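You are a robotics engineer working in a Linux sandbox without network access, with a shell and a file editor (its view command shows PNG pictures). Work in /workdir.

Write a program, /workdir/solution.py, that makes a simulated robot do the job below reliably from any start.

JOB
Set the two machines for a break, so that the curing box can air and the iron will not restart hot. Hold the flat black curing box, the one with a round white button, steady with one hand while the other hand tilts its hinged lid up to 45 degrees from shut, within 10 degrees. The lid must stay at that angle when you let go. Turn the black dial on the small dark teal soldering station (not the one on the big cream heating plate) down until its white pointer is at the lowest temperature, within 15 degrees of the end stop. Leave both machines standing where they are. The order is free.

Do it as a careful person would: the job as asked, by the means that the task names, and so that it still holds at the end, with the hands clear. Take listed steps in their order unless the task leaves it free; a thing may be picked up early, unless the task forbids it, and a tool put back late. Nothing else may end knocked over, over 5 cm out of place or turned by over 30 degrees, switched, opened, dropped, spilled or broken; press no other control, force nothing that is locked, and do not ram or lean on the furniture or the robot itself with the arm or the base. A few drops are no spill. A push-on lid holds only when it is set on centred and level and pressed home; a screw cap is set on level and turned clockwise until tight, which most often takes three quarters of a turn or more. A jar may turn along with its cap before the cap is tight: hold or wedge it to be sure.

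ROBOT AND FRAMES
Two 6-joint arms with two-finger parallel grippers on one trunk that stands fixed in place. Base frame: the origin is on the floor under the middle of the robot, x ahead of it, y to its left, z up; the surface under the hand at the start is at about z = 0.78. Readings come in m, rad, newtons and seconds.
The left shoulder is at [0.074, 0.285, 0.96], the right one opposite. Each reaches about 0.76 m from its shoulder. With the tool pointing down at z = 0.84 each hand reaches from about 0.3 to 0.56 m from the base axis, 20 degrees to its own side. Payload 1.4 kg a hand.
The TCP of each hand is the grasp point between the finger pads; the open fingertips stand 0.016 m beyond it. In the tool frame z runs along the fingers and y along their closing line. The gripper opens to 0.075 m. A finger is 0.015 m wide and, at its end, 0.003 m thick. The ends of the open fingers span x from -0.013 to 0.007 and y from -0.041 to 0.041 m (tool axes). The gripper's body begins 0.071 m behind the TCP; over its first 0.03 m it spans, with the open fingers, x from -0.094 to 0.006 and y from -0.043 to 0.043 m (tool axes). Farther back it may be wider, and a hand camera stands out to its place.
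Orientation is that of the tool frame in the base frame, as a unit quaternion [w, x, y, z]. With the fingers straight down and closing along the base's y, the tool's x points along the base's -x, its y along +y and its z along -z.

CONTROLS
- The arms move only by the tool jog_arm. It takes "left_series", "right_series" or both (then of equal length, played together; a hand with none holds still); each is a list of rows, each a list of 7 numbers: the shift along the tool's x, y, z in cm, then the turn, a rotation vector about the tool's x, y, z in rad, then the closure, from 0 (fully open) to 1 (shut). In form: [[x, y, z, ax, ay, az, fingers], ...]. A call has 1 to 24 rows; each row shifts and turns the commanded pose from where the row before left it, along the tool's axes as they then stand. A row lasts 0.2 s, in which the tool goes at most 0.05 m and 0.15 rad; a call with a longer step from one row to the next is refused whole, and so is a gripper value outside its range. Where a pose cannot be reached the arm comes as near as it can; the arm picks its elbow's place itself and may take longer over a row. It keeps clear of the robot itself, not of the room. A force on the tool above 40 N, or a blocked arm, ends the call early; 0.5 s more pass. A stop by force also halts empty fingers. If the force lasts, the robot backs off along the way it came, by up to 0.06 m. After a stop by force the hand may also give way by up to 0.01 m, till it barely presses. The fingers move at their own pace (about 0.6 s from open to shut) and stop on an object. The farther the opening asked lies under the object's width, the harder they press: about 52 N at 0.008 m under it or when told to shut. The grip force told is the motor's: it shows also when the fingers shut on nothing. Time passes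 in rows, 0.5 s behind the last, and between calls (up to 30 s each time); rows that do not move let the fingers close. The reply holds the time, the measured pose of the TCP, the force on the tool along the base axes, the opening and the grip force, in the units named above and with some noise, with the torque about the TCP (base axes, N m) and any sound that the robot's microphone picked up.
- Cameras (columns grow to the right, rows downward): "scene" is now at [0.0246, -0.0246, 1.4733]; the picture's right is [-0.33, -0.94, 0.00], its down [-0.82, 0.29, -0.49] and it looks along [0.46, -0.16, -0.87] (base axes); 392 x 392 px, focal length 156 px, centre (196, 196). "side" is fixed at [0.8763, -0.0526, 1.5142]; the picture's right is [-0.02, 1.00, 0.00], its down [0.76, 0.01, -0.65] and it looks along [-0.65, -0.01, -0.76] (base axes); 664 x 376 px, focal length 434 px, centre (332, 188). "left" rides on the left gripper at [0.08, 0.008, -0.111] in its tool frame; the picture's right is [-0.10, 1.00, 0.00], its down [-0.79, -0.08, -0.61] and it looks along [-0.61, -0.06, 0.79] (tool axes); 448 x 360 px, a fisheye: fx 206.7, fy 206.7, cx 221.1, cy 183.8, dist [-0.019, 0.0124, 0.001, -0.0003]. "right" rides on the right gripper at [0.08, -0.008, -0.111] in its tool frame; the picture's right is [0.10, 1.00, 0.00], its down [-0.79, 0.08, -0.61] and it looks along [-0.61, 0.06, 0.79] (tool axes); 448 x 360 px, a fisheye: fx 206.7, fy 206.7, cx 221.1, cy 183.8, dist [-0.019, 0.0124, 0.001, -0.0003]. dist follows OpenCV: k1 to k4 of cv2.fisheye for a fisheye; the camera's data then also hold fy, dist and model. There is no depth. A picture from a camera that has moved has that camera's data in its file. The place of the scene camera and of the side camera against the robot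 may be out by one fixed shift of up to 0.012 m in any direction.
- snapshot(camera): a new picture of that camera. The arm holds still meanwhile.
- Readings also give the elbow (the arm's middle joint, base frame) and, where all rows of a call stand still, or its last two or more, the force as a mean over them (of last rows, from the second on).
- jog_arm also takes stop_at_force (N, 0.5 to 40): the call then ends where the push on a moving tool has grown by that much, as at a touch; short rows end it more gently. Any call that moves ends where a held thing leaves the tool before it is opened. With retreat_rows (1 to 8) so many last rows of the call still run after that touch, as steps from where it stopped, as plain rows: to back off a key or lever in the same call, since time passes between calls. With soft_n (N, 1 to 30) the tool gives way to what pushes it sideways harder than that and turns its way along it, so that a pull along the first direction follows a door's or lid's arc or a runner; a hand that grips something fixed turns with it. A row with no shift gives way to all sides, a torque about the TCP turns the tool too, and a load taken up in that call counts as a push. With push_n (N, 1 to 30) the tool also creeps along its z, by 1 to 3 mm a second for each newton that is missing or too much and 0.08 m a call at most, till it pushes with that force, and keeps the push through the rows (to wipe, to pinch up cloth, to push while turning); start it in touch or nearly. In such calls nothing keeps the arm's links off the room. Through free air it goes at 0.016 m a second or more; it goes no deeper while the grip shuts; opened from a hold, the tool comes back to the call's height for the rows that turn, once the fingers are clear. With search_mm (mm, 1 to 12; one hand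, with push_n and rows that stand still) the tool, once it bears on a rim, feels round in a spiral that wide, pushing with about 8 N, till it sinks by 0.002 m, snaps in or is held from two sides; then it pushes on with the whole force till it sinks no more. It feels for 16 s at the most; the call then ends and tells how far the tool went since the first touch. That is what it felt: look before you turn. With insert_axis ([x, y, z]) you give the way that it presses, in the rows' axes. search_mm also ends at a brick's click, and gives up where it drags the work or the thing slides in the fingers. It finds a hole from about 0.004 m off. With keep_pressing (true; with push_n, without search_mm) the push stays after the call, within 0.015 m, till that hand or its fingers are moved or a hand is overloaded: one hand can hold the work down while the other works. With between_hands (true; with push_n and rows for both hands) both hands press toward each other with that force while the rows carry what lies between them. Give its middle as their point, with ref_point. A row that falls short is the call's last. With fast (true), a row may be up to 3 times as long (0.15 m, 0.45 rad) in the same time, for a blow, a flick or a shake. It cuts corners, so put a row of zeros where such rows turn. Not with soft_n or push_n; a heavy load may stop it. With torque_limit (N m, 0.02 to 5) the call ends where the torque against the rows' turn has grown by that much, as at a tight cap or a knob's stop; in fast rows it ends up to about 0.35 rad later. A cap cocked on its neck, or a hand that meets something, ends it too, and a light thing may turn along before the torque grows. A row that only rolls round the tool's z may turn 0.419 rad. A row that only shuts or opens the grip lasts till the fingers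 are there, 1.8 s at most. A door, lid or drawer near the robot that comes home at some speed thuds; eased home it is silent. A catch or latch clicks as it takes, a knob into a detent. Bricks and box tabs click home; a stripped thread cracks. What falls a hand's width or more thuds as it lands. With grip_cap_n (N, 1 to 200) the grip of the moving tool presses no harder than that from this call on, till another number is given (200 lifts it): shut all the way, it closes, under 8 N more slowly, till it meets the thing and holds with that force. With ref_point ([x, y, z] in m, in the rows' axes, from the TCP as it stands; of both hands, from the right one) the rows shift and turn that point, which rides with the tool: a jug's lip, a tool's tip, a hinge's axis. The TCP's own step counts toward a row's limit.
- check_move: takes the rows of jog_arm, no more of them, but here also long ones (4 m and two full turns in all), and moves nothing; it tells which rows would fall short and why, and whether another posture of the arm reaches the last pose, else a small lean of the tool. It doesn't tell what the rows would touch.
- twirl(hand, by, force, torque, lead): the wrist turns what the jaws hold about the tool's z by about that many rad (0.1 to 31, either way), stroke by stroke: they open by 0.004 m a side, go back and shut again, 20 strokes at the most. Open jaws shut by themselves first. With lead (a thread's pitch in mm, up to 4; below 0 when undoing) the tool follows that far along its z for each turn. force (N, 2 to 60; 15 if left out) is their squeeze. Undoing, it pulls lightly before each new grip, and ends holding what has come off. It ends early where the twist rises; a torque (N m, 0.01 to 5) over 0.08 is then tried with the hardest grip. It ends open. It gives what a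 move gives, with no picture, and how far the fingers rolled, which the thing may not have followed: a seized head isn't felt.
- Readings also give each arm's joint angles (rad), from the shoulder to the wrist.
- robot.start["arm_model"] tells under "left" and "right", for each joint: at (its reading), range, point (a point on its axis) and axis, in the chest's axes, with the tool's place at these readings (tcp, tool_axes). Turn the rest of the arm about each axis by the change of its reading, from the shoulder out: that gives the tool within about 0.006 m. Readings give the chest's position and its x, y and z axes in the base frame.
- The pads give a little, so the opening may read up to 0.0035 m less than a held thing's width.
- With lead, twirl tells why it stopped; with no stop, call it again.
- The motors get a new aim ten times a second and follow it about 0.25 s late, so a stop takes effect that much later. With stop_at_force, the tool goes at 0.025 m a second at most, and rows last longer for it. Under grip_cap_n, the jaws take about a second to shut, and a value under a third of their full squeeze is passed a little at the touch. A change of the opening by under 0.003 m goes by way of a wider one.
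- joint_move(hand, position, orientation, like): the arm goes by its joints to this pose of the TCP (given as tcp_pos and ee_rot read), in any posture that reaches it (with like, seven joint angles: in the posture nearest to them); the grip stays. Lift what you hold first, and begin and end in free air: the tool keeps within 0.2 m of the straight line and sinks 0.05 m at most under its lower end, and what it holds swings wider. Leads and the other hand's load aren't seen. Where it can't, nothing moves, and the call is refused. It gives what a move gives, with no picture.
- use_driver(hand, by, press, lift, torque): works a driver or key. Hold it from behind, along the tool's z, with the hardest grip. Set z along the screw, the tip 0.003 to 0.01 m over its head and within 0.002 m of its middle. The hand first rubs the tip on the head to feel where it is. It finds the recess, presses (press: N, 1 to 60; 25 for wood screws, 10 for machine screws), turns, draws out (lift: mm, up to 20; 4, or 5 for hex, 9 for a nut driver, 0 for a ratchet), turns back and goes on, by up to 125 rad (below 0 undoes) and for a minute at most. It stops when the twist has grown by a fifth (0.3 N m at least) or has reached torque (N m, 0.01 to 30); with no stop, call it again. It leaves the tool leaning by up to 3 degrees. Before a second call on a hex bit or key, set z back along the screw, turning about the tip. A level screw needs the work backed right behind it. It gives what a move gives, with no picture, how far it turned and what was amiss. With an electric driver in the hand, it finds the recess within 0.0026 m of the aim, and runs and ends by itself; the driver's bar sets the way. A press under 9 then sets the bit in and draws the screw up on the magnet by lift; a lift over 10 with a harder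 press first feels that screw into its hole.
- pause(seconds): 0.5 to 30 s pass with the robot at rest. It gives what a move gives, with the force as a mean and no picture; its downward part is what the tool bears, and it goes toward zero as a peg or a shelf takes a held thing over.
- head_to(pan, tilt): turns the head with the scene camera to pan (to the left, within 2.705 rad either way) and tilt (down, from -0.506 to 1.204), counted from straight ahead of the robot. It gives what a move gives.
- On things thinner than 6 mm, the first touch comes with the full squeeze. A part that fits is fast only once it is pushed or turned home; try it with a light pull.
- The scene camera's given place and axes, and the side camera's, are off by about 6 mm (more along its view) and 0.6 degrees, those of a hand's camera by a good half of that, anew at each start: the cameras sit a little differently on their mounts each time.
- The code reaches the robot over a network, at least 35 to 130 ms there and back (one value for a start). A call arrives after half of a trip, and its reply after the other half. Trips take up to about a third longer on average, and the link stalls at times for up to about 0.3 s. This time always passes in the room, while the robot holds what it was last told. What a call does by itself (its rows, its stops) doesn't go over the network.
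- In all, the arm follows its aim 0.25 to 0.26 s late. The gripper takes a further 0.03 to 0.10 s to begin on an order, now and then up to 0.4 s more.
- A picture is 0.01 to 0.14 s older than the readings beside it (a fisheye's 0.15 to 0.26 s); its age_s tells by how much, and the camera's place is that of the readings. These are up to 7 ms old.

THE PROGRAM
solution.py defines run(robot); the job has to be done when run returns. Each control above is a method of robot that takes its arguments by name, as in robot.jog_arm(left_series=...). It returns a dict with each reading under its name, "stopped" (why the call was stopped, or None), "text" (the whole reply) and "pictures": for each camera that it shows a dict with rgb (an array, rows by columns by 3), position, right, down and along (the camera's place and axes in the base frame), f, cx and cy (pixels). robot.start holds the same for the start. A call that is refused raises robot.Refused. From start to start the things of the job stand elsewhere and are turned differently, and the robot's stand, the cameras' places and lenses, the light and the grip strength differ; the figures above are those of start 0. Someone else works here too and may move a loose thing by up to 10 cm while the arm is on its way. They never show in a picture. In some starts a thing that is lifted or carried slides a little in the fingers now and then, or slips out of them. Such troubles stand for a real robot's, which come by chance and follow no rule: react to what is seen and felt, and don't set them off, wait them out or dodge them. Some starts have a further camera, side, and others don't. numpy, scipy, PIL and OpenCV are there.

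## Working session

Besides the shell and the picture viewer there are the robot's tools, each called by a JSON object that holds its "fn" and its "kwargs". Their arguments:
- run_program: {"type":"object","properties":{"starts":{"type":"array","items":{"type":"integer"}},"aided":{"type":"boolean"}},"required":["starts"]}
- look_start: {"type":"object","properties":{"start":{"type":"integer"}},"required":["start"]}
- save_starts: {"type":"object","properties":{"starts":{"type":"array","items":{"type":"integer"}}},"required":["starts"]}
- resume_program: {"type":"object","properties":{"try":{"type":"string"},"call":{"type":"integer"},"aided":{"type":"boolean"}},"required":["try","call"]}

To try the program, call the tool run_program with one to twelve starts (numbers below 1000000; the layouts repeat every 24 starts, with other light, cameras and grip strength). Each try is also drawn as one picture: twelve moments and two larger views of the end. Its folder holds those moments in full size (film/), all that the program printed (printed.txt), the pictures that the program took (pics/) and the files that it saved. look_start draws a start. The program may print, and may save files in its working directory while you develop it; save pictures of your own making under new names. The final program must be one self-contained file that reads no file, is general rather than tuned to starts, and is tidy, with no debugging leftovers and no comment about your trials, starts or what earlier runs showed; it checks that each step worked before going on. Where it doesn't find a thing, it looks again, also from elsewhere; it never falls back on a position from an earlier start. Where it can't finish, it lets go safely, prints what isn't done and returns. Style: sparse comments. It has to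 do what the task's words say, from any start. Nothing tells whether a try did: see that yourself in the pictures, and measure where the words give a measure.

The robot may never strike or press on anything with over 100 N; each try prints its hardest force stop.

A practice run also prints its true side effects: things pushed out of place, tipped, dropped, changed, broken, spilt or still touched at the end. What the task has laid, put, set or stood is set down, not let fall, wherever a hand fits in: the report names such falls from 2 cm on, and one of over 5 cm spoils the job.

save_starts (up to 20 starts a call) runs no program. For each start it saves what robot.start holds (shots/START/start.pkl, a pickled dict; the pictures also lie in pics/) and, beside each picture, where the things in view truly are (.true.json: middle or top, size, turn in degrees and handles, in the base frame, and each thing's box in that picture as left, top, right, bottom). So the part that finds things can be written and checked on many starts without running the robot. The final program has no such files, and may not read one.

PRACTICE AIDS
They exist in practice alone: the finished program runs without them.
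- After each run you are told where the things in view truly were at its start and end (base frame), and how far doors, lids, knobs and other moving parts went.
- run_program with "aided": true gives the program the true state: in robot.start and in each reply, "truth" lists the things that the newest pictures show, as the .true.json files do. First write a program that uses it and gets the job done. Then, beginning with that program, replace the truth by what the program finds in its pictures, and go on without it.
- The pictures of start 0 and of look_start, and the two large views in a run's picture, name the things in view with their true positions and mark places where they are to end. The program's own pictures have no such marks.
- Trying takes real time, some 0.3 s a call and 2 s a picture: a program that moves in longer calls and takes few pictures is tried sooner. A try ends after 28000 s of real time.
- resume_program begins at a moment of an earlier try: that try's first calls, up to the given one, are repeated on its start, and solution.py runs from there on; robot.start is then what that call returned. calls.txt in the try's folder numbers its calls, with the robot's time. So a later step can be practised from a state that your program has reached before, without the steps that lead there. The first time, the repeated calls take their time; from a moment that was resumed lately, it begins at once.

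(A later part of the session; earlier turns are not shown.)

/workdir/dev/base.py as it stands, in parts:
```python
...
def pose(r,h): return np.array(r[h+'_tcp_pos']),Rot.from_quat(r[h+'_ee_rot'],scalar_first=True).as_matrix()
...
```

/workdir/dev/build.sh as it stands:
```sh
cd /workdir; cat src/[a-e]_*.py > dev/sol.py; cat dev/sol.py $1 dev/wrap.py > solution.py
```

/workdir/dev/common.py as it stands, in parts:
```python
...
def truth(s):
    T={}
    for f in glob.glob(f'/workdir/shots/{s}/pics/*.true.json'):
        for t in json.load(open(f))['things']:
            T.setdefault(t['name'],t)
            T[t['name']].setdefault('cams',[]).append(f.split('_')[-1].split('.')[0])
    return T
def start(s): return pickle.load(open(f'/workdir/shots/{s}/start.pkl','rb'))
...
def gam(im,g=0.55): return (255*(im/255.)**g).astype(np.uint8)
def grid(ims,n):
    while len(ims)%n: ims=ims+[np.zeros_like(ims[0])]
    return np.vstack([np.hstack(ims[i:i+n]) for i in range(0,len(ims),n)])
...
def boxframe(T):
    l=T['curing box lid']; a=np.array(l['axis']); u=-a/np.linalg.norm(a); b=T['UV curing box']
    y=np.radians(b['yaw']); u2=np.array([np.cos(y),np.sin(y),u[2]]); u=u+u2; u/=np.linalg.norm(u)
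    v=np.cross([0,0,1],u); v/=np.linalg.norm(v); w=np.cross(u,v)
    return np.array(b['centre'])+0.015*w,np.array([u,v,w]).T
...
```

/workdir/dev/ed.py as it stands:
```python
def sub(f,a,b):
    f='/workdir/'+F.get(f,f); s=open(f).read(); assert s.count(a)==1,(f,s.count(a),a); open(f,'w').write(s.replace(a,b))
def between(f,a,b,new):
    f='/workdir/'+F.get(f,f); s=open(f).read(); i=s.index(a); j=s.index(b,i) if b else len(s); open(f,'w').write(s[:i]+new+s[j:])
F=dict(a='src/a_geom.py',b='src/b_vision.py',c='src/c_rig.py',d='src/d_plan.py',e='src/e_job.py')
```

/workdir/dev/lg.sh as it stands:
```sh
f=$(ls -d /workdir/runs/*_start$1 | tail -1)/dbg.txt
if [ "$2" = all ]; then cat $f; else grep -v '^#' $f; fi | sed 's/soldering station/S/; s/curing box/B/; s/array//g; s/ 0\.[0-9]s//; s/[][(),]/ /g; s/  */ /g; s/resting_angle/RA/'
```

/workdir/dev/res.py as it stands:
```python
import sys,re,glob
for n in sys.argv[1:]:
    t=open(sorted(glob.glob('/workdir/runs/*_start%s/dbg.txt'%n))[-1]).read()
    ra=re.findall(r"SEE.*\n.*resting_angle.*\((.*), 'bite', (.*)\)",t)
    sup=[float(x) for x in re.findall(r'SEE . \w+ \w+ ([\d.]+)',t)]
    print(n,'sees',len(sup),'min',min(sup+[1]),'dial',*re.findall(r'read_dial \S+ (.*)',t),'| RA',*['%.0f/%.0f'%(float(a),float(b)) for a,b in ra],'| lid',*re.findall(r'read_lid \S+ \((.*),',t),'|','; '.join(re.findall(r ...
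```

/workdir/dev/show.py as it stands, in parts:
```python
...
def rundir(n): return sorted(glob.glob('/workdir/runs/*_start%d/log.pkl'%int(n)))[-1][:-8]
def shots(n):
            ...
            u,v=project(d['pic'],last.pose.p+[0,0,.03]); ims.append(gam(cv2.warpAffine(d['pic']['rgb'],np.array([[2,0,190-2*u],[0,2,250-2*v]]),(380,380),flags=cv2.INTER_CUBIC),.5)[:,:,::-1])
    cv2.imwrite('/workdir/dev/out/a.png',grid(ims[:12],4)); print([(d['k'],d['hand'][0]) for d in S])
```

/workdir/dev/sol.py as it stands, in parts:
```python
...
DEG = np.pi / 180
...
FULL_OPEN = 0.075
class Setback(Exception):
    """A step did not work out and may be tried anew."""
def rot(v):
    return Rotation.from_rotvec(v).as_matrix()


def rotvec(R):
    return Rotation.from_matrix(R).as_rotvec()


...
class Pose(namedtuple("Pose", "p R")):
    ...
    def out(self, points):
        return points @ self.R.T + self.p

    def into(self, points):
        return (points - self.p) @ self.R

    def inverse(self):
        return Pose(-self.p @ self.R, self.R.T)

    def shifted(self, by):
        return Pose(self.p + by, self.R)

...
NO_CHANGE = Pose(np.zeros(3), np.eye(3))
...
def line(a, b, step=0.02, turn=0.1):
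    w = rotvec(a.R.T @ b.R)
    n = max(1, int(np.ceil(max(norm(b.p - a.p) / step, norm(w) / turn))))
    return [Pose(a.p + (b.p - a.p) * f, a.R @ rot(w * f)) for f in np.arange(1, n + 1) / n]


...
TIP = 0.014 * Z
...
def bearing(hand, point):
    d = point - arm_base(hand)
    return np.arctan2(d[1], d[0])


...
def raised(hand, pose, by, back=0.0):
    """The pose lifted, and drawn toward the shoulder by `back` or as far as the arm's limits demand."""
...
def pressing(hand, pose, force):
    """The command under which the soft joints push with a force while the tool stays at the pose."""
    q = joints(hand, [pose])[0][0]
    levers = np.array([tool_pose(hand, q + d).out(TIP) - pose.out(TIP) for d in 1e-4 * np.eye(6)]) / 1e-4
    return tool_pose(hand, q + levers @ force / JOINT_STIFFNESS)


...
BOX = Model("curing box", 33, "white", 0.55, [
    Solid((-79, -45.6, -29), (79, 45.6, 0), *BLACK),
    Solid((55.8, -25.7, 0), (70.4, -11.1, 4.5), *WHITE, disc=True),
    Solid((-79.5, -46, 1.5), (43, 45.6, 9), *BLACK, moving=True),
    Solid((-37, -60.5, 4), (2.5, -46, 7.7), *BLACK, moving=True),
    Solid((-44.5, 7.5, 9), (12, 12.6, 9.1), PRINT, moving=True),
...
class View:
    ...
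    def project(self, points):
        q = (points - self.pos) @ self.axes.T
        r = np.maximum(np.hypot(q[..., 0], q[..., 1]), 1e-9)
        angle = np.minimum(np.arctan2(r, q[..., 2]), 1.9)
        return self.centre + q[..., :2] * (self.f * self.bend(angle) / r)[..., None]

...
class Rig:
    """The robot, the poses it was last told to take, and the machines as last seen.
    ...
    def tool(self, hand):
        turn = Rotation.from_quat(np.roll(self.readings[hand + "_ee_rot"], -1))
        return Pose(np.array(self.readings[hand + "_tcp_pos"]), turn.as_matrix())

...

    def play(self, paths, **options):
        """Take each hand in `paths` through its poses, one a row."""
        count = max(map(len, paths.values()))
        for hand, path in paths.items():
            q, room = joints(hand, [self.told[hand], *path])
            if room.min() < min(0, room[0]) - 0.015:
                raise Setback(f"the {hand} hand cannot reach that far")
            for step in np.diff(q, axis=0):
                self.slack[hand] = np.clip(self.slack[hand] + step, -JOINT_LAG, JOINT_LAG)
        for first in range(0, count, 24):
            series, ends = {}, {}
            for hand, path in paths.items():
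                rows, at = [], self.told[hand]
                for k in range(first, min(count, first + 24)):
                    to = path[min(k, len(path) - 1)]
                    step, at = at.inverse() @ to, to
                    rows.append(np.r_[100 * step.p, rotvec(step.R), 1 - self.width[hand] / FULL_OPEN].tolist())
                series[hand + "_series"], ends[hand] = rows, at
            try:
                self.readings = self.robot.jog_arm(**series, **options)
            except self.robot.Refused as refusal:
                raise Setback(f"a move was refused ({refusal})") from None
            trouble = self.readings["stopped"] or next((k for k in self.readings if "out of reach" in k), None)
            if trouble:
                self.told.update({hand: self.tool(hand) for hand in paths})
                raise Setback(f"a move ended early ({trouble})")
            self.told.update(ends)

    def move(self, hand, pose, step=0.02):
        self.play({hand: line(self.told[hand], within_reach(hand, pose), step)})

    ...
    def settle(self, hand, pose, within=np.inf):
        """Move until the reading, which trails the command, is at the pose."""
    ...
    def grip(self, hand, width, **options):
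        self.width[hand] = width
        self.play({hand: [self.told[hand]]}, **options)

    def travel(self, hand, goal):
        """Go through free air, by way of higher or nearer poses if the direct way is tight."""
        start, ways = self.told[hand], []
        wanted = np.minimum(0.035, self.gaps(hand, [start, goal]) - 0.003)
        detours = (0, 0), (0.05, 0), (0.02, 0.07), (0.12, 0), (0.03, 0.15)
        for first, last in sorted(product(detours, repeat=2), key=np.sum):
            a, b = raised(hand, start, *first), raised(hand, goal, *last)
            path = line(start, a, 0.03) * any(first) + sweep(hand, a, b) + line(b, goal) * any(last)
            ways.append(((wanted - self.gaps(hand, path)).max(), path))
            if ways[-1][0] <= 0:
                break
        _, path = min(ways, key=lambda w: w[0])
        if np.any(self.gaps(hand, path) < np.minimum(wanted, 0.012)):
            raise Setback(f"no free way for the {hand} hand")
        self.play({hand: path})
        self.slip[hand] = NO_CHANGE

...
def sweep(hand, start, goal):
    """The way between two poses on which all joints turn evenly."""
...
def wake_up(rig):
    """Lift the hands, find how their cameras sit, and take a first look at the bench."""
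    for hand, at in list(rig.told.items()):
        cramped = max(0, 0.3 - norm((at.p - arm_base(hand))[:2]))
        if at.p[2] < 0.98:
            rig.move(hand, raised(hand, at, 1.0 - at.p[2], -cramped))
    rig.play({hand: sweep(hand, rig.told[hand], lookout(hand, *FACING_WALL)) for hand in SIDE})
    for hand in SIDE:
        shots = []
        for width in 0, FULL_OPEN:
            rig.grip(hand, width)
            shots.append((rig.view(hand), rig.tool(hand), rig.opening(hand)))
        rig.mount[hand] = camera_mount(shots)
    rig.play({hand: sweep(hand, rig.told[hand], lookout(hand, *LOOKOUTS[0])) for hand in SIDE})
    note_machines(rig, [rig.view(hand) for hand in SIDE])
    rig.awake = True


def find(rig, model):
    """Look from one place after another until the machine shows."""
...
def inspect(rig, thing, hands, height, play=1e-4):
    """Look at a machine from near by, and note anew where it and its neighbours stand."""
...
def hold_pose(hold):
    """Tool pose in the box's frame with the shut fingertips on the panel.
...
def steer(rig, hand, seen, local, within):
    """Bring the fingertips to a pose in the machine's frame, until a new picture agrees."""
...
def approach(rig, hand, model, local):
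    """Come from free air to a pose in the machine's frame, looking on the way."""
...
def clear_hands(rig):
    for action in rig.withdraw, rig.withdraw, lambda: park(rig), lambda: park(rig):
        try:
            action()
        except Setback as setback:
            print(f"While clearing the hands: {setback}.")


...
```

```bash
cd /workdir/dev && python - <<'E'
from show import *
L=[x for x in pickle.load(open(rundir(85)+'/log.pkl','rb')) if x[2] is not None]
print(L[1][2]); print(L[4][2])
for s in range(24):
    r=start(s); print(s,np.round(r['left_tcp_pos'],2),np.round(r['right_tcp_pos'],2), end='; ')
E
```

```text
{'stopped': None, 'text': 'every row is in reach', 'every row is in reach': '', 'truth': [{'name': 'UV curing box', 'centre': [0.357, 0.335, 0.799], 'size': [0.158, 0.092, 0.03], 'yaw': -87.0, 'tilt': 0, 'foot_top_z': [0.783, 0.814]}, {'name': 'curing box lid', 'centre': [0.355, 0.353, 0.819], 'handles': [[0.3, 0.349, 0.82]], 'moves': 'turns', 'axis': [-0.05, 1.0, 0.0], 'pivot': [0.402, 0.354, 0.819], 'now': -0.0, 'shut_open': [0.0, 100.0]}, {'name': 'temperature dial', 'centre': [0.305, 0.492, 0.839], 'handles': [[0.305, 0.492, 0.842]], 'moves': 'turns', 'axis': [0.0, 0.0, -1.0], 'pivot': [0.305, 0.492, 0.828], 'now': 70.0, 'shut_open': [0.0, 240.0]}, {'name': 'paper warranty label', 'centre': [0.31, 0.321, 0.824], 'corners': [[0.32, 0.341, 0.825], [0.3, 0.34, 0.822], [0.301, 0.301, 0.821], [0.321, 0.301, 0.824]], 'top_z': 0.826, 'own_corners': [[0.3, 0.34, 0.822], [0.301, 0.301, 0.821], [0.321, 0.301, 0.824], [0.32, 0.341, 0.825]], 'lies_open': 1.0}, {'name': 'soldering iron cord', 'centre': [0.299, 0.335, 0.785], 'corners': [[0.302, 0.435, 0.794], [0.098, 0.257, 0.791], [0.126, 0.232, 0.79], [0.41, 0.322, 0.782]], 'top_z': 0.794}, {'name': 'spare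 part pack', 'centre': [0.239, 0.371, 0.782], 'size': [0.051, 0.039, 0.004], 'yaw': 45.0, 'tilt': 0, 'foot_top_z': [0.78, 0.784]}, {'name': 'curing box button', 'centre': [0.342, 0.271, 0.815], 'handles': [[0.342, 0.271, 0.818]], 'moves': 'slides', 'axis': [0.0, 0.0, -1.0], 'now': -0.0, 'shut_open': [0.0, 0.002]}, {'name': 'small black phone', 'centre': [0.16, 0.279, 0.784], 'size': [0.056, 0.128, 0.008], 'yaw': -42.0, 'tilt': 0, 'foot_top_z': [0.78, 0.788]}, {'name': 'flat file', 'centre': [0.155, 0.358, 0.788], 'size': [0.128, 0.016, 0.002], 'yaw': -39.0, 'tilt': 1, 'foot_top_z': [0.787, 0.79]}, {'name': 'wide rubber offcut', 'centre': [0.139, 0.34, 0.785], 'size': [0.092, 0.028, 0.005], 'yaw': 45.0, 'tilt': 0, 'foot_top_z': [0.782, 0.787]}, {'name': 'red precision screwdriver', 'centre': [0.181, 0.377, 0.794], 'size': [0.104, 0.015, 0.015], 'yaw': -52.0, 'tilt': 24, 'foot_top_z': [0.783, 0.804]}, {'name': 'right mat lid', 'centre': [0.217, 0.412, 0.787], 'handles': [[0.206, 0.4, 0.788]], 'moves': 'turns', 'axis': [-0.65, 0.76, 0.0], 'pivot': [0.216, 0.437, 0.788], 'now': -0.0, 'shut_open': [0.0, 130.0]}, {'name': 'middle mat lid', 'centre': [0.193, 0.439, 0.787], 'handles': [[0.182, 0.427, 0.788]], 'moves': 'turns', 'axis': [-0.65, 0.76, 0.0], 'pivot': [0.192, 0.464, 0.789], 'now': -0.0, 'shut_open': [0.0, 130.0]}, {'name': 'soldering station switch', 'centre': [0.335, 0.45, 0.83], 'handles': [[0.335, 0.45, 0.834]], 'moves': 'turns', 'axis': [-0.71, 0.71, 0.0], 'pivot': [0.336, 0.451, 0.828], 'now': -12.0, 'shut_open': [-12.0, 12.0]}, {'name': 'small lithium cell', 'centre': [0.124, 0.428, 0.789], 'size': [0.029, 0.012, 0.004], 'yaw': -95.0, 'tilt': 0, 'foot_top_z': [0.787, 0.791]}, {'name': 'left mat lid', 'centre': [0.169, 0.467, 0.788], 'handles': [[0.158, 0.455, 0.788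]], 'moves': 'turns', 'axis': [-0.65, 0.76, 0.0], 'pivot': [0.169, 0.49, 0.789], 'now': -0.0, 'shut_open': [0.0, 130.0]}], 'pictures': {}}
{'stopped': None, 'text': "left hand would fall short: row 1 (row 1: the arm would meet the robot's body; short by 0.039 m and 0.0 rad; no clear posture reaches the last pose from here; it does with the tool turned by [-0.192, 0.07, -0.157] rad about the base axes)", 'left hand would fall short': "row 1 (row 1: the arm would meet the robot's body; short by 0.039 m and 0.0 rad; no clear posture reaches the last pose from here; it does with the tool turned by [-0.192, 0.07, -0.157] rad about the base axes)", 'truth': [{'name': 'UV curing box', 'centre': [0.357, 0.335, 0.799], 'size': [0.158, 0.092, 0.03], 'yaw': -87.0, 'tilt': 0, 'foot_top_z': [0.783, 0.814]}, {'name': 'curing box lid', 'centre': [0.355, 0.353, 0.819], 'handles': [[0.3, 0.349, 0.82]], 'moves': 'turns', 'axis': [-0.05, 1.0, 0.0], 'pivot': [0.402, 0.354, 0.819], 'now': -0.0, 'shut_open': [0.0, 100.0]}, {'name': 'temperature dial', 'centre': [0.305, 0.492, 0.839], 'handles': [[0.305, 0.492, 0.842]], 'moves': 'turns', 'axis': [0.0, 0.0, -1.0], 'pivot': [0.305, 0.492, 0.828], 'now': 70.0, 'shut_open': [0.0, 240.0]}, {'name': 'paper warranty label', 'centre': [0.31, 0.321, 0.824], 'corners': [[0.32, 0.341, 0.825], [0.3, 0.34, 0.822], [0.301, 0.301, 0.821], [0.321, 0.301, 0.824]], 'top_z': 0.826, 'own_corners': [[0.3, 0.34, 0.822], [0.301, 0.301, 0.821], [0.321, 0.301, 0.824], [0.32, 0.341, 0.825]], 'lies_open': 1.0}, {'name': 'soldering iron cord', 'centre': [0.299, 0.335, 0.785], 'corners': [[0.302, 0.435, 0.794], [0.098, 0.257, 0.791], [0.126, 0.232, 0.79], [0.41, 0.322, 0.782]], 'top_z': 0.794}, {'name': 'spare part pack', 'centre': [0.239, 0.371, 0.782], 'size': [0.051, 0.039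, 0.004], 'yaw': 45.0, 'tilt': 0, 'foot_top_z': [0.78, 0.784]}, {'name': 'curing box button', 'centre': [0.342, 0.272, 0.815], 'handles': [[0.342, 0.271, 0.818]], 'moves': 'slides', 'axis': [0.0, 0.0, -1.0], 'now': -0.0, 'shut_open': [0.0, 0.002]}, {'name': 'small black phone', 'centre': [0.16, 0.279, 0.784], 'size': [0.056, 0.128, 0.008], 'yaw': -42.0, 'tilt': 0, 'foot_top_z': [0.78, 0.788]}, {'name': 'flat file', 'centre': [0.155, 0.358, 0.788], 'size': [0.128, 0.016, 0.002], 'yaw': -39.0, 'tilt': 1, 'foot_top_z': [0.787, 0.79]}, {'name': 'wide rubber offcut', 'centre': [0.139, 0.34, 0.785], 'size': [0.092, 0.028, 0.005], 'yaw': 45.0, 'tilt': 0, 'foot_top_z': [0.782, 0.787]}, {'name': 'red precision screwdriver', 'centre': [0.181, 0.378, 0.794], 'size': [0.104, 0.015, 0.015], 'yaw': -52.0, 'tilt': 24, 'foot_top_z': [0.783, 0.804]}, {'name': 'right mat lid', 'centre': [0.217, 0.412, 0.787], 'handles': [[0.206, 0.4, 0.788]], 'moves': 'turns', 'axis': [-0.65, 0.76, 0.0], 'pivot': [0.216, 0.437, 0.788], 'now': -0.0, 'shut_open': [0.0, 130.0]}, {'name': 'middle mat lid', 'centre': [0.193, 0.44, 0.787], 'handles': [[0.182, 0.428, 0.788]], 'moves': 'turns', 'axis': [-0.65, 0.76, 0.0], 'pivot': [0.192, 0.464, 0.789], 'now': -0.0, 'shut_open': [0.0, 130.0]}, {'name': 'soldering station switch', 'centre': [0.335, 0.45, 0.83], 'handles': [[0.335, 0.45, 0.834]], 'moves': 'turns', 'axis': [-0.71, 0.71, 0.0], 'pivot': [0.336, 0.451, 0.828], 'now': -12.0, 'shut_open': [-12.0, 12.0]}, {'name': 'small lithium cell', 'centre': [0.124, 0.428, 0.789], 'size': [0.029, 0.012, 0.004], 'yaw': -95.0, 'tilt': 0, 'foot_top_z': [0.787, 0.791]}, {'name': 'left mat lid', 'centre': [0.169, 0.467, 0.788], 'handles': [[0.158, 0.455, 0.788]], 'moves': 'turns', 'axis': [-0.65, 0.76, 0.0], 'pivot': [0.168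, 0.49, 0.789], 'now': -0.0, 'shut_open': [0.0, 130.0]}], 'pictures': {}}
0 [0.27 0.02 1.  ] [ 0.33 -0.22  1.  ]; 1 [0.27 0.02 1.  ] [ 0.32 -0.23  1.  ]; 2 [0.27 0.01 1.  ] [ 0.31 -0.25  1.03]; 3 [0.31 0.38 1.  ] [ 0.27 -0.28  1.  ]; 4 [0.27 0.07 1.  ] [ 0.28 -0.17  1.  ]; 5 [0.27 0.05 1.  ] [ 0.29 -0.16  1.  ]; 6 [ 0.28 -0.    1.  ] [ 0.31 -0.32  1.  ]; 7 [0.3  0.14 1.  ] [ 0.26 -0.09  1.  ]; 8 [0.26 0.08 1.  ] [ 0.29 -0.17  1.  ]; 9 [0.3  0.14 1.  ] [ 0.3  -0.14  1.  ]; 10 [0.26 0.08 1.  ] [ 0.28 -0.18  1.  ]; 11 [0.27 0.04 1.  ] [ 0.29 -0.26  1.  ]; 12 [0.27 0.02 1.  ] [ 0.32 -0.29  1.  ]; 13 [0.24 0.31 0.88] [ 0.25 -0.31  0.88]; 14 [0.26 0.08 1.  ] [ 0.3  -0.15  1.  ]; 15 [ 0.27 -0.    1.  ] [ 0.31 -0.3   1.  ]; 16 [0.29 0.42 1.  ] [ 0.28 -0.18  1.  ]; 17 [0.27 0.06 1.  ] [ 0.31 -0.24  1.03]; 18 [0.3  0.14 1.  ] [ 0.29 -0.17  1.  ]; 19 [0.27 0.04 1.  ] [ 0.3  -0.26  1.02]; 20 [0.26 0.09 1.  ] [ 0.29 -0.17  1.  ]; 21 [0.27 0.02 1.  ] [ 0.3  -0.25  1.  ]; 22 [0.27 0.04 1.  ] [ 0.32 -0.22  1.  ]; 23 [0.26 0.06 1.  ] [ 0.3  -0.14  1.  ]; 
```

View /workdir/runs/016_start85/film.png

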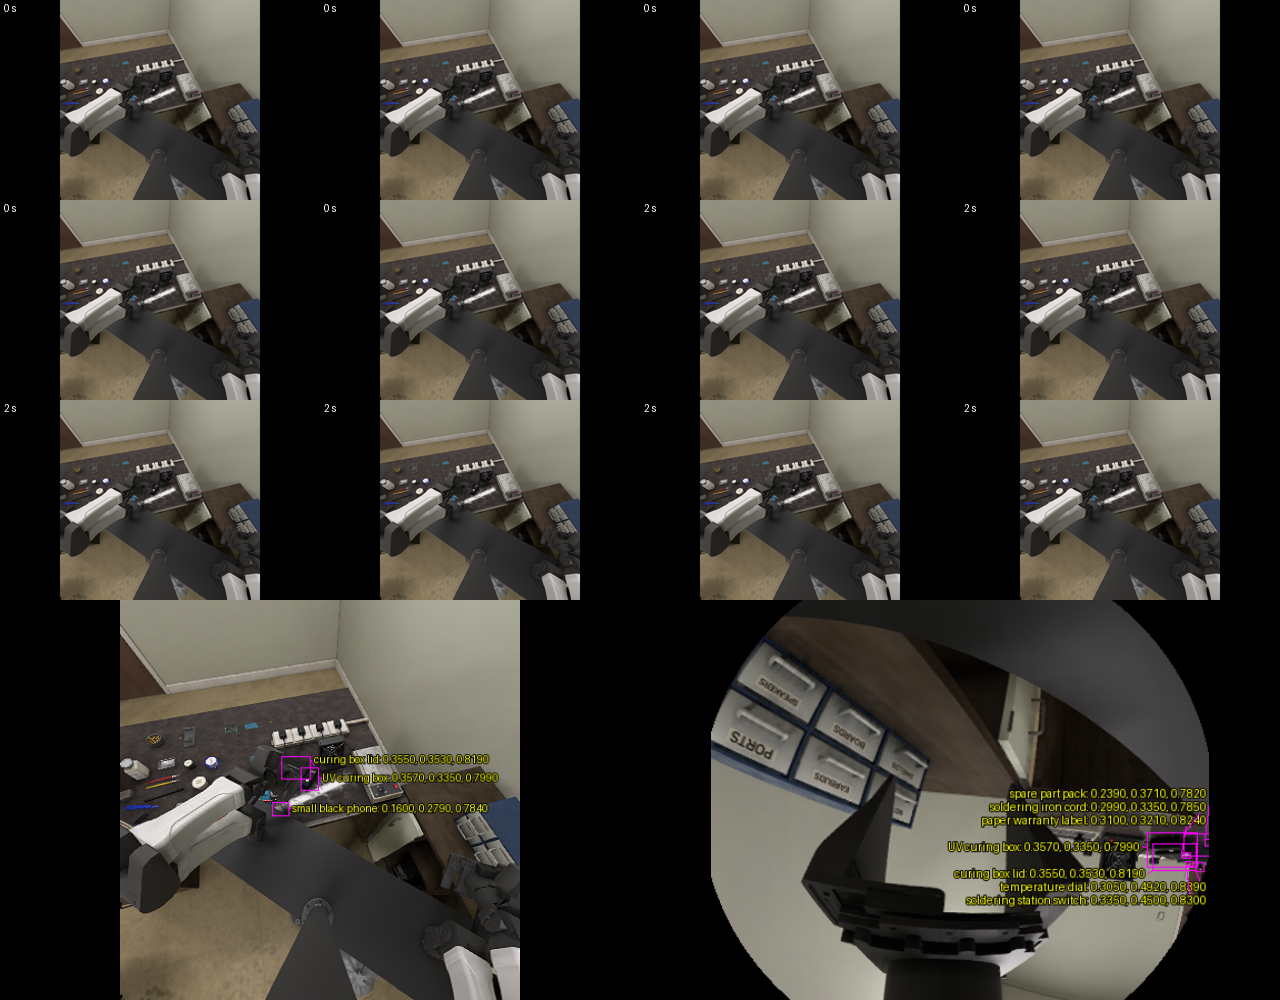

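```bash
cd /workdir/dev && python - <<'E'
from ed import *
sub('c','''        if at.p[2] < 0.98:
''','''        if at.p[2] < 0.98:
            rig.move(hand, raised(hand, at, cramped / 8, -cramped / 2))
''')
sub('c','"""Lift the hands, find how their cameras sit,','"""Unfold the arms, find how their cameras sit,')
between('c','''            series, ends = {}, {}''','''            try:
                self.readings = self.robot.jog''','''            parts = {hand: path[first:first + 24] for hand, path in paths.items()}
            series = {hand + "_series": self.rows(hand, part) for hand, part in parts.items()}
''')
sub('c','''            self.told.update(ends)''','''            self.told.update({hand: part[-1] for hand, part in parts.items()})''')
sub('c','''        count = max(map(len, paths.values()))
''','''        count = max(map(len, paths.values()))
        paths = {hand: path + path[-1:] * (count - len(path)) for hand, path in paths.items()}
''')
sub('c','''    def play(self, paths''','''    def rows(self, hand, path):
        steps = [at.inverse() @ to for at, to in zip([self.told[hand], *path], path)]
        return [np.r_[100 * step.p, rotvec(step.R), 1 - self.width[hand] / FULL_OPEN].tolist() for step in steps]

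    def allows(self, hand, path):
        """Whether the robot finds a path within reach and clear of itself."""
        rows = self.rows(hand, path[::-(len(path) // 24 + 1)][::-1])
        try:
            return "fall short" not in self.robot.check_move(**{hand + "_series": rows})["text"]
        except self.robot.Refused:
            return False

    def play(self, paths''')
between('c','''        start, ways = self.told[hand], []''','''        self.slip[hand] = NO_CHANGE''','''        start, ways = self.told[hand], []
        wanted = np.minimum(0.035, self.gaps(hand, [start, goal]) - 0.003)
        detours = (0, 0), (0.05, 0), (0.02, 0.07), (0.12, 0), (0.03, 0.15)
        for first, last in sorted(product(detours, repeat=2), key=np.sum):
            a, b = raised(hand, start, *first), raised(hand, goal, *last)
            path = line(start, a, 0.03) * any(first) + sweep(hand, a, b) + line(b, goal) * any(last)
            gaps = self.gaps(hand, path)
            if np.all(gaps >= np.minimum(wanted, 0.012)):
                ways.append((max(0, *(wanted - gaps)), path))
        path = next((path for _, path in sorted(ways, key=lambda w: w[0]) if self.allows(hand, path)), None)
        if not path:
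            raise Setback(f"no free way for the {hand} hand")
        self.play({hand: path})
''')
E
bash build.sh
```

```text
(no output)
```

{"fn": "run_program", "kwargs": {"starts": [85], "aided": true}}

```text
start 85: the program ran to its end; ended at 157 s after 117 calls; force stops 0; side effects: warranty tag on the floor; warranty tag was pushed out of place; picture: runs/017_start85/film.png
truly, at the start (base frame, m): UV curing box middle [0.357, 0.335, 0.799], turned -87.0 degrees; curing box lid middle [0.355, 0.353, 0.819], turned to -0.0 degrees (shut 0.0, open 100.0); temperature dial middle [0.305, 0.492, 0.839], turned to 70.0 degrees (shut 0.0, open 240.0); paper warranty label middle [0.31, 0.321, 0.824], its own corners [[0.3, 0.34, 0.822], [0.301, 0.301, 0.821], [0.321, 0.301, 0.824], [0.32, 0.341, 0.825]], 100% lying open; soldering iron cord middle [0.299, 0.335, 0.785]; spare part pack middle [0.239, 0.371, 0.782], turned 45.0 degrees; curing box button middle [0.342, 0.271, 0.815], slid to -0.0 (shut 0.0, open 0.002); small black phone middle [0.16, 0.279, 0.784], turned -42.0 degrees; flat file middle [0.155, 0.358, 0.788], turned -39.0 degrees; wide rubber offcut middle [0.139, 0.34, 0.785], turned 45.0 degrees; red precision screwdriver middle [0.181, 0.377, 0.793], turned -52.0 degrees; right mat lid middle [0.217, 0.412, 0.787], turned to -0.0 degrees (shut 0.0, open 130.0); middle mat lid middle [0.193, 0.439, 0.787], turned to -0.0 degrees (shut 0.0, open 130.0); soldering station switch middle [0.335, 0.45, 0.83], turned to -12.0 degrees (shut -12.0, open 12.0); small lithium cell middle [0.124, 0.428, 0.789], turned -95.0 degrees; left mat lid middle [0.169, 0.467, 0.787], turned to -0.0 degrees (shut 0.0, open 130.0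)
truly, at the end (base frame, m): UV curing box middle [0.356, 0.335, 0.799], turned -86.0 degrees; curing box lid middle [0.368, 0.353, 0.853], turned to 46.3 degrees (shut 0.0, open 100.0); temperature dial middle [0.305, 0.492, 0.839], turned to 0.0 degrees (shut 0.0, open 240.0); curing box button middle [0.343, 0.271, 0.815], slid to -0.0 (shut 0.0, open 0.002); fan rotor middle [0.506, 0.25, 0.847], turned to -0.0 degrees (shut 0.0, open 360.0); fume fan middle [0.495, 0.24, 0.842], turned -45.0 degrees; soldering iron cord middle [0.299, 0.336, 0.785]; fume fan switch middle [0.503, 0.198, 0.796], turned to -12.0 degrees (shut -12.0, open 12.0); motors drawer middle [0.515, -0.407, 0.844], slid to 0.0 (shut 0.0, open 0.11); soldering station switch middle [0.335, 0.45, 0.83], turned to -12.0 degrees (shut -12.0, open 12.0); curing box cord middle [0.462, 0.359, 0.792]; spare part pack middle [0.239, 0.371, 0.782], turned 45.0 degrees; earbuds drawer middle [0.437, -0.484, 0.844], slid to 0.0 (shut 0.0, open 0.11); small black phone middle [0.16, 0.279, 0.784], turned -42.0 degrees; heating plate switch middle [0.488, -0.053, 0.827], turned to -12.0 degrees (shut -12.0, open 12.0); soldering station cord middle [0.428, 0.454, 0.799]
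truly, parts that move: curing box lid turns from 0 (shut) to 100 (open) degrees: -0 at the start, -0 to 46.7 on the way, 46.3 at the end; temperature dial turns from 0 (shut) to 240 (open) degrees: 70 at the start, -0 to 70 on the way, 0 at the end; curing box button slides from 0 (shut) to 2 (open) mm: -0 at the start, -0 to -0 on the way, -0 at the end; right mat lid turns from 0 (shut) to 130 (open) degrees: -0 at the start, -0 to -0 on the way, -0 at the end; middle mat lid turns from 0 (shut) to 130 (open) degrees: -0 at the start, -0 to -0 on the way, -0 at the end; soldering station switch turns from -12 (shut) to 12 (open) degrees: -12 at the start, -12 to -12 on the way, -12 at the end; left mat lid turns from 0 (shut) to 130 (open) degrees: -0 at the start, -0 to -0 on the way, -0 at the end; fan rotor turns from 0 (shut) to 360 (open) degrees: -0 at the start, -0 to -0 on the way, -0 at the end
```

```bash
cd /workdir/dev && python res.py 85; cat > lab.py <<'E'
from show import *
L=pickle.load(open(rundir(sys.argv[1])+'/log.pkl','rb')); k=-1; last=None; o,R=boxframe(truth(int(sys.argv[1])%24))
for name,kw,r in L:
    if r is None or name=='check_move': continue
    k+=1
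    T={t['name']:t for t in r.get('truth') or []}
    if name=='snapshot':
        l=T.get('paper warranty label'); a=T.get('curing box lid',{}).get('now')
        s=l and ' '.join('%d,%d,%d'%tuple(c) for c in 1000*(np.array(l['own_corners'])-o)@R)
        if (s and s!=last) or a: print(k,kw['camera'][0],s,a)
        last=s or last
E
python lab.py 85; bash lg.sh 85 | awk '/plan_lid/{f=1} f' | cut -c1-150 | head -30; sed -n '60,75p' ../runs/017_start85/calls.txt | cut -c1-80
```

```text
85 sees 18 min 0.48 dial 75.1 -0.7 | RA -7/10 11/11 32/13 41/13 45/13 | lid -1.6 46.4 | 
8 l -8,-56,7 30,-57,6 31,-37,9 -8,-36,10 -0.0
69 l -7,-56,8 32,-57,7 32,-37,9 -7,-37,10 -0.0
72 l -7,-56,8 32,-57,7 32,-37,10 -7,-37,10 -0.0
75 l -7,-56,8 32,-57,7 32,-37,10 -6,-37,10 -0.0
81 l -5,-52,29 34,-52,26 34,-32,25 -5,-32,28 9.9
84 l 12,65,-31 42,90,-26 55,76,-25 24,49,-30 30.8
87 l None 41.1
90 l None 45.6
101 l None 46.3
 plan_lid 10.3s 'right' 2.681 0.724 1.727 0.065 0.025 1.262 0.809 -1.693 -0.011 
 staging_pose 0. -0.025 0.025 
 #58 SEE r B 0.58 0.362 0.349 0.812 d 2. 1.3 -0.5 0.1 0.9 -0.6 ang 0.0 tcp 92. 20.9 62.9 
 #61 SEE r B 0.54 0.361 0.35 0.813 d -1.1 0.7 0.5 0.3 -0.1 0.3 ang 0.0 tcp 64.5 26.6 34.7 
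 #64 SEE r B 0.48 0.361 0.35 0.814 d -0.1 0.3 1.5 1.5 0.3 0.5 ang 0.0 tcp 64.1 22.2 17.4 
 staging_pose 0. 0. 0.05 
 #69 SEE l B 0.56 0.355 0.345 0.798 d -5. -3.2 -14.6 0.6 1.7 1. ang 0.0 tcp -37.9 -72.7 75.6 
 #72 SEE l B 0.58 0.356 0.343 0.8 d 0.5 -2.1 1.9 1.1 0.7 0.4 ang 0.0 tcp -33.2 -76.8 10.5 
 #75 SEE l B 0.55 0.356 0.342 0.802 d 0.4 -0.7 1.2 -0. -0.3 -0.3 ang 0.0 tcp -32.6 -74.8 -12.6 
 #78 SEE l B 0.54 0.356 0.343 0.804 d -0.3 0.4 2. 1. -0. 2. ang 0.0 tcp -31.1 -49.8 -24.6 
 RA -6.6 'bite' 10.4 
 RA -6.6 'bite' 10.4 
 RA 13.3 'bite' 12.6 
 #81 SEE l B 0.57 0.358 0.342 0.805 d 2.6 -0.9 1.4 1.3 -0. -2.3 ang 10.6 tcp -31.4 -52.2 11.5 
 RA 11.0 'bite' 10.6 
 RA 32.8 'bite' 12.8 
 #84 SEE l B 0.65 0.358 0.343 0.806 d -0.4 0.8 1.6 1.1 0.6 0.2 ang 31.2 tcp -31.8 -35.8 45.9 
 RA 32.0 'bite' 12.6 
 RA 40.4 'bite' 12.2 
 #87 SEE l B 0.66 0.357 0.343 0.807 d -0.8 0.5 0.3 -0.2 -0.5 0.4 ang 41.4 tcp -31.7 -25.6 59.6 
 RA 41.3 'bite' 12.8 
 RA 45.2 'bite' 12.6 
 #90 SEE l B 0.65 0.357 0.343 0.807 d -0. 0.1 -0. -0.3 -0. -0.1 ang 45.8 tcp -31.7 -20.4 64.9 
 RA 45.4 'bite' 12.8 
 staging_pose -0.025 0. 0.025 
 staging_pose 0. -0.025 0.025 
 #101 SEE l B 0.61 0.359 0.347 0.805 d -1.1 -0.8 -8.3 1.6 0.4 2. ang 46.2 tcp -5. 3.3 136.9 
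 inspect 1.1s 'curi' 0.359 0.347 -85 0.61 'sold' 0.304 0.507 -45 0.79 'fume' 0.498 0.251 -43 0.57 
 read_lid 46.4 0.6 
60 73.0 s snapshot
61 89.6 s jog_arm
62 90.9 s jog_arm
63 91.1 s check_move
64 92.6 s jog_arm
65 93.1 s check_move
66 97.3 s jog_arm
67 98.5 s pause
68 98.6 s snapshot
69 100.8 s jog_arm
70 101.9 s pause
71 102.0 s snapshot
72 103.5 s jog_arm
73 104.7 s pause
74 104.8 s snapshot
75 106.1 s jog_arm
```

```bash
cd /workdir/dev && python - <<'E'
from show import *
ims=[]
for n in 85,45:
  S=[d for d in shots(n) if d['truth'] and any('warranty' in t['name'] for t in d['truth']) and 'view' in d]
  for d in (S[1:5] if n==85 else S[-4:]):
    l=[t for t in d['truth'] if 'warranty' in t['name']][0]; u,v=d['view'].project(np.array(l['centre'])); k=2.6
    im=gam(cv2.warpAffine(d['view'].rgb,np.array([[-k,0,150+k*u],[0,-k,150+k*v]]),(300,300),flags=cv2.INTER_CUBIC),.7)[:,:,::-1].copy(); cv2.putText(im,f"{n} {d['k']}",(2,12),0,.5,(0,255,255)); ims.append(im)
cv2.imwrite('out/a.png',grid(ims,4))
E
```

```text
(no output)
```

View /workdir/dev/out/a.png

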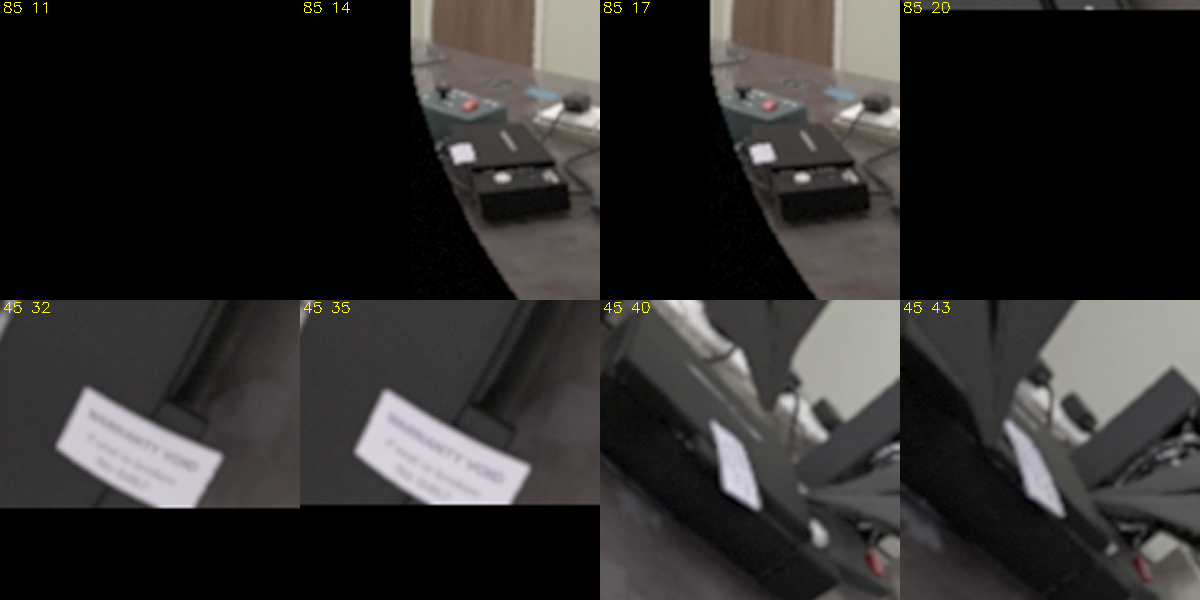

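```bash
cd /workdir/dev && cat > x2.py <<'E'
def tl(r):
    T = {t['name']: t for t in r['truth']}; b = T.get('UV curing box'); l = T.get('paper warranty label')
    if b: tl.box = Pose(np.array(b['centre']) + .015 * Z, rot(Z * b['yaw'] * DEG))
    return l and tl.box.into(np.array(l['own_corners']))
def say(rig, hand, tag):
    c = tl(rig.robot.snapshot(camera=hand)); print(tag, None if c is None else ' '.join('%d,%d,%d' % tuple(p) for p in 1000 * c)); return c
def run(robot):
    rig = Rig(robot); hand = 'left'
    box = find(rig, BOX); inspect(rig, box, [hand], 0.14); box = rig.things[BOX]
    c = say(rig, hand, 'start')
    if c is None: c = say(rig, 'right', 'start')
    m = c.mean(0); y = min(m[1] + .012, c[:, 1].max() - .004)
    at = hold_pose(np.array([bearing(hand, box.pose.p) - box.pose.yaw, .45, 0, m[0], y])).shifted(.009 * Z)
    rig.grip(hand, 0)
    box = approach(rig, hand, BOX, at.shifted(0.03 * Z))
    box = steer(rig, hand, box, at.shifted(0.012 * Z), np.array([0.003, 0.003, 0.006]))
    rig.settle(hand, box.pose @ at.shifted(0.002 * Z)); say(rig, hand, 'near')
    t = rig.told[hand].shifted(-.003 * Z)
    rig.play({hand: [pressing(hand, t, -f * Z) for f in np.linspace(0, 2.5, 5)]}); say(rig, hand, 'pressed')
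    for k in range(5):
        rig.move(hand, rig.told[hand].shifted(-.01 * box.pose.R[:, 1]), .002)
        say(rig, hand, (1000 * box.pose.into(rig.tool(hand).out(TIP))).round())
    rig.move(hand, rig.told[hand].shifted(.05 * Z)); say(rig, hand, 'up')
    clear_hands(rig); say(rig, hand, 'end'); say(rig, 'right', 'end')
E
bash build.sh dev/x2.py
```

```text
(no output)
```

{"fn": "run_program", "kwargs": {"starts": [45,85], "aided": true}}

```text
start 45: the program ran to its end; ended at 57 s after 61 calls; force stops 0; side effects: warranty tag was pushed out of place; picture: runs/018_start45/film.png
truly, at the start (base frame, m): UV curing box middle [0.538, -0.068, 0.799], turned -106.0 degrees; curing box lid middle [0.542, -0.051, 0.819], turned to -0.0 degrees (shut 0.0, open 100.0); temperature dial middle [0.614, 0.083, 0.839], turned to 70.0 degrees (shut 0.0, open 240.0); heating plate dial middle [0.355, -0.365, 0.836], turned to 0.0 degrees (shut 0.0, open 240.0); charging board middle [0.353, 0.414, 0.781], turned -28.0 degrees; white supply lead middle [0.401, 0.53, 0.844]; tan supply lead middle [0.415, 0.528, 0.845]; red supply lead middle [0.388, 0.54, 0.832]; beige supply lead middle [0.409, 0.538, 0.84]; loudspeaker module middle [0.396, 0.446, 0.785], turned -28.0 degrees; heating plate switch middle [0.358, -0.432, 0.827], turned to -12.0 degrees (shut -12.0, open 12.0); copper heat spreader middle [0.388, 0.457, 0.78], turned -12.0 degrees; long rubber block middle [0.417, 0.375, 0.787], turned 0.0 degrees; scorched rubber block middle [0.409, 0.345, 0.787], turned 0.0 degrees; blue phone mainboard middle [0.325, 0.27, 0.79], turned -73.0 degrees; phone back cover middle [0.398, 0.469, 0.784], turned -121.0 degrees
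truly, at the end (base frame, m): UV curing box middle [0.536, -0.067, 0.798], turned -103.0 degrees; curing box lid middle [0.539, -0.05, 0.819], turned to -0.0 degrees (shut 0.0, open 100.0); temperature dial middle [0.614, 0.083, 0.839], turned to 70.0 degrees (shut 0.0, open 240.0); heating plate dial middle [0.355, -0.365, 0.836], turned to 0.0 degrees (shut 0.0, open 240.0); blue phone mainboard middle [0.325, 0.27, 0.79], turned -73.0 degrees; red soldering pad middle [0.372, 0.22, 0.785], turned -92.0 degrees; tweezers arm middle [0.411, 0.173, 0.793], turned to -0.0 degrees (shut 0.0, open 5.0); tin heat shield middle [0.392, 0.173, 0.788], turned -90.0 degrees; silicone work mat middle [0.414, 0.234, 0.784], turned -92.0 degrees; curved tweezers middle [0.413, 0.182, 0.792], turned -55.0 degrees; soldering iron middle [0.321, 0.153, 0.795], turned -101.0 degrees; heating plate switch middle [0.358, -0.432, 0.827], turned to -12.0 degrees (shut -12.0, open 12.0); white earbud middle [0.47, 0.269, 0.791], turned -102.0 degrees; scorched rubber block middle [0.409, 0.345, 0.787], turned 0.0 degrees; small lithium cell middle [0.441, 0.169, 0.79], turned -140.0 degrees; opened neckband module middle [0.478, 0.216, 0.791], turned -57.0 degrees
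truly, parts that move: curing box lid turns from 0 (shut) to 100 (open) degrees: -0 at the start, -0 to -0 on the way, -0 at the end; temperature dial turns from 0 (shut) to 240 (open) degrees: 70 at the start, 70 to 70 on the way, 70 at the end; heating plate dial turns from 0 (shut) to 240 (open) degrees: 0 at the start, 0 to 0 on the way, 0 at the end; heating plate switch turns from -12 (shut) to 12 (open) degrees: -12 at the start, -12 to -12 on the way, -12 at the end; curing box button slides from 0 (shut) to 2 (open) mm: -0 at the start, -0 to -0 on the way, -0 at the end; tweezers arm turns from 0 (shut) to 5 (open) degrees: -0 at the start, -0 to -0 on the way, -0 at the end; soldering station switch turns from -12 (shut) to 12 (open) degrees: -12 at the start, -12 to -12 on the way, -12 at the end; right mat lid turns from 0 (shut) to 130 (open) degrees: -0 at the start, -0 to -0 on the way, -0 at the end
start -25,-28,8 -22,-66,5 -2,-66,6 -4,-26,8
near -25,-26,8 -21,-65,6 -1,-64,6 -4,-24,8
pressed -44,-41,9 -32,-79,1 -13,-72,3 -25,-35,10
[-10. -33.  17.] -44,-35,8 -35,-73,3 -15,-69,4 -24,-31,9
[-11. -41.  17.] -66,-82,54 -31,-85,35 -27,-101,45 -61,-98,64
[-11. -53.  15.] None
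[-12. -65.  14.] None
[-16. -89.   0.] None
up None
end None
end None

start 85: the program ran to its end; ended at 59 s after 58 calls; force stops 0; side effects: warranty tag was pushed out of place; picture: runs/018_start85/film.png
truly, at the start (base frame, m): UV curing box middle [0.357, 0.335, 0.799], turned -87.0 degrees; curing box lid middle [0.355, 0.353, 0.819], turned to -0.0 degrees (shut 0.0, open 100.0); temperature dial middle [0.305, 0.492, 0.839], turned to 70.0 degrees (shut 0.0, open 240.0); paper warranty label middle [0.31, 0.321, 0.824], its own corners [[0.3, 0.34, 0.822], [0.301, 0.301, 0.821], [0.321, 0.301, 0.824], [0.32, 0.341, 0.825]], 100% lying open; soldering iron cord middle [0.299, 0.335, 0.785]; spare part pack middle [0.239, 0.371, 0.782], turned 45.0 degrees; curing box button middle [0.342, 0.271, 0.815], slid to -0.0 (shut 0.0, open 0.002); small black phone middle [0.16, 0.279, 0.784], turned -42.0 degrees; flat file middle [0.155, 0.358, 0.788], turned -39.0 degrees; wide rubber offcut middle [0.139, 0.34, 0.785], turned 45.0 degrees; red precision screwdriver middle [0.181, 0.377, 0.793], turned -52.0 degrees; right mat lid middle [0.217, 0.412, 0.787], turned to -0.0 degrees (shut 0.0, open 130.0); middle mat lid middle [0.193, 0.439, 0.787], turned to -0.0 degrees (shut 0.0, open 130.0); soldering station switch middle [0.335, 0.45, 0.83], turned to -12.0 degrees (shut -12.0, open 12.0); small lithium cell middle [0.124, 0.428, 0.789], turned -95.0 degrees; left mat lid middle [0.169, 0.467, 0.787], turned to -0.0 degrees (shut 0.0, open 130.0)
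truly, at the end (base frame, m): UV curing box middle [0.357, 0.335, 0.799], turned -87.0 degrees; curing box lid middle [0.355, 0.353, 0.819], turned to -0.0 degrees (shut 0.0, open 100.0); temperature dial middle [0.305, 0.492, 0.839], turned to 70.0 degrees (shut 0.0, open 240.0); soldering iron cord middle [0.299, 0.335, 0.785]; spare part pack middle [0.239, 0.371, 0.782], turned 45.0 degrees; curing box button middle [0.342, 0.271, 0.815], slid to -0.0 (shut 0.0, open 0.002); small black phone middle [0.16, 0.279, 0.784], turned -42.0 degrees; right mat lid middle [0.217, 0.413, 0.787], turned to -0.0 degrees (shut 0.0, open 130.0); red precision screwdriver middle [0.181, 0.378, 0.793], turned -52.0 degrees; flat file middle [0.154, 0.358, 0.788], turned -39.0 degrees; wide rubber offcut middle [0.14, 0.341, 0.785], turned 45.0 degrees; middle mat lid middle [0.193, 0.44, 0.787], turned to -0.0 degrees (shut 0.0, open 130.0); soldering station switch middle [0.335, 0.45, 0.83], turned to -12.0 degrees (shut -12.0, open 12.0); small lithium cell middle [0.124, 0.428, 0.789], turned -95.0 degrees; left mat lid middle [0.169, 0.467, 0.787], turned to -0.0 degrees (shut 0.0, open 130.0); soldering station middle [0.322, 0.484, 0.804], turned -45.0 degrees
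truly, parts that move: curing box lid turns from 0 (shut) to 100 (open) degrees: -0 at the start, -0 to -0 on the way, -0 at the end; temperature dial turns from 0 (shut) to 240 (open) degrees: 70 at the start, 70 to 70 on the way, 70 at the end; curing box button slides from 0 (shut) to 2 (open) mm: -0 at the start, -0 to -0 on the way, -0 at the end; right mat lid turns from 0 (shut) to 130 (open) degrees: -0 at the start, -0 to -0 on the way, -0 at the end; middle mat lid turns from 0 (shut) to 130 (open) degrees: -0 at the start, -0 to -0 on the way, -0 at the end; soldering station switch turns from -12 (shut) to 12 (open) degrees: -12 at the start, -12 to -12 on the way, -12 at the end; left mat lid turns from 0 (shut) to 130 (open) degrees: -0 at the start, -0 to -0 on the way, -0 at the end; fan rotor turns from 0 (shut) to 360 (open) degrees: -0 at the start, -0 to -0 on the way, -0 at the end
start -7,-56,7 31,-57,6 32,-37,9 -7,-36,10
near -7,-54,8 32,-55,8 32,-35,8 -7,-34,8
pressed -8,-50,8 31,-51,8 32,-31,8 -7,-30,8
[ 11. -34.  16.] -7,-52,8 32,-54,8 32,-34,8 -7,-33,8
[ 11. -43.  16.] -7,-62,6 32,-63,5 32,-44,8 -7,-42,8
[ 12. -73.   7.] None
[ 11. -83.   6.] None
[ 11. -93.   6.] None
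Traceback (most recent call last):
  File "solution.py", line 1347, in run
    try: _run(_Spy(robot))
         ~~~~^^^^^^^^^^^^^
  File "solution.py", line 1295, in run
    rig.move(hand, rig.told[hand].shifted(.05 * Z)); say(rig, hand, 'up')
    ~~~~~~~~^^^^^^^^^^^^^^^^^^^^^^^^^^^^^^^^^^^^^^^
  File "solution.py", line 715, in move
    self.play({hand: line(self.told[hand], within_reach(hand, pose), step)})
    ~~~~~~~~~^^^^^^^^^^^^^^^^^^^^^^^^^^^^^^^^^^^^^^^^^^^^^^^^^^^^^^^^^^^^^^^
  File "solution.py", line 1314, in play
    try: op(s, paths, **o)
         ~~^^^^^^^^^^^^^^^
  File "solution.py", line 711, in play
    raise Setback(f"a move ended early ({trouble})")
<run_path>.Setback: a move ended early (left hand out of reach, approached as far as the arm can)
```

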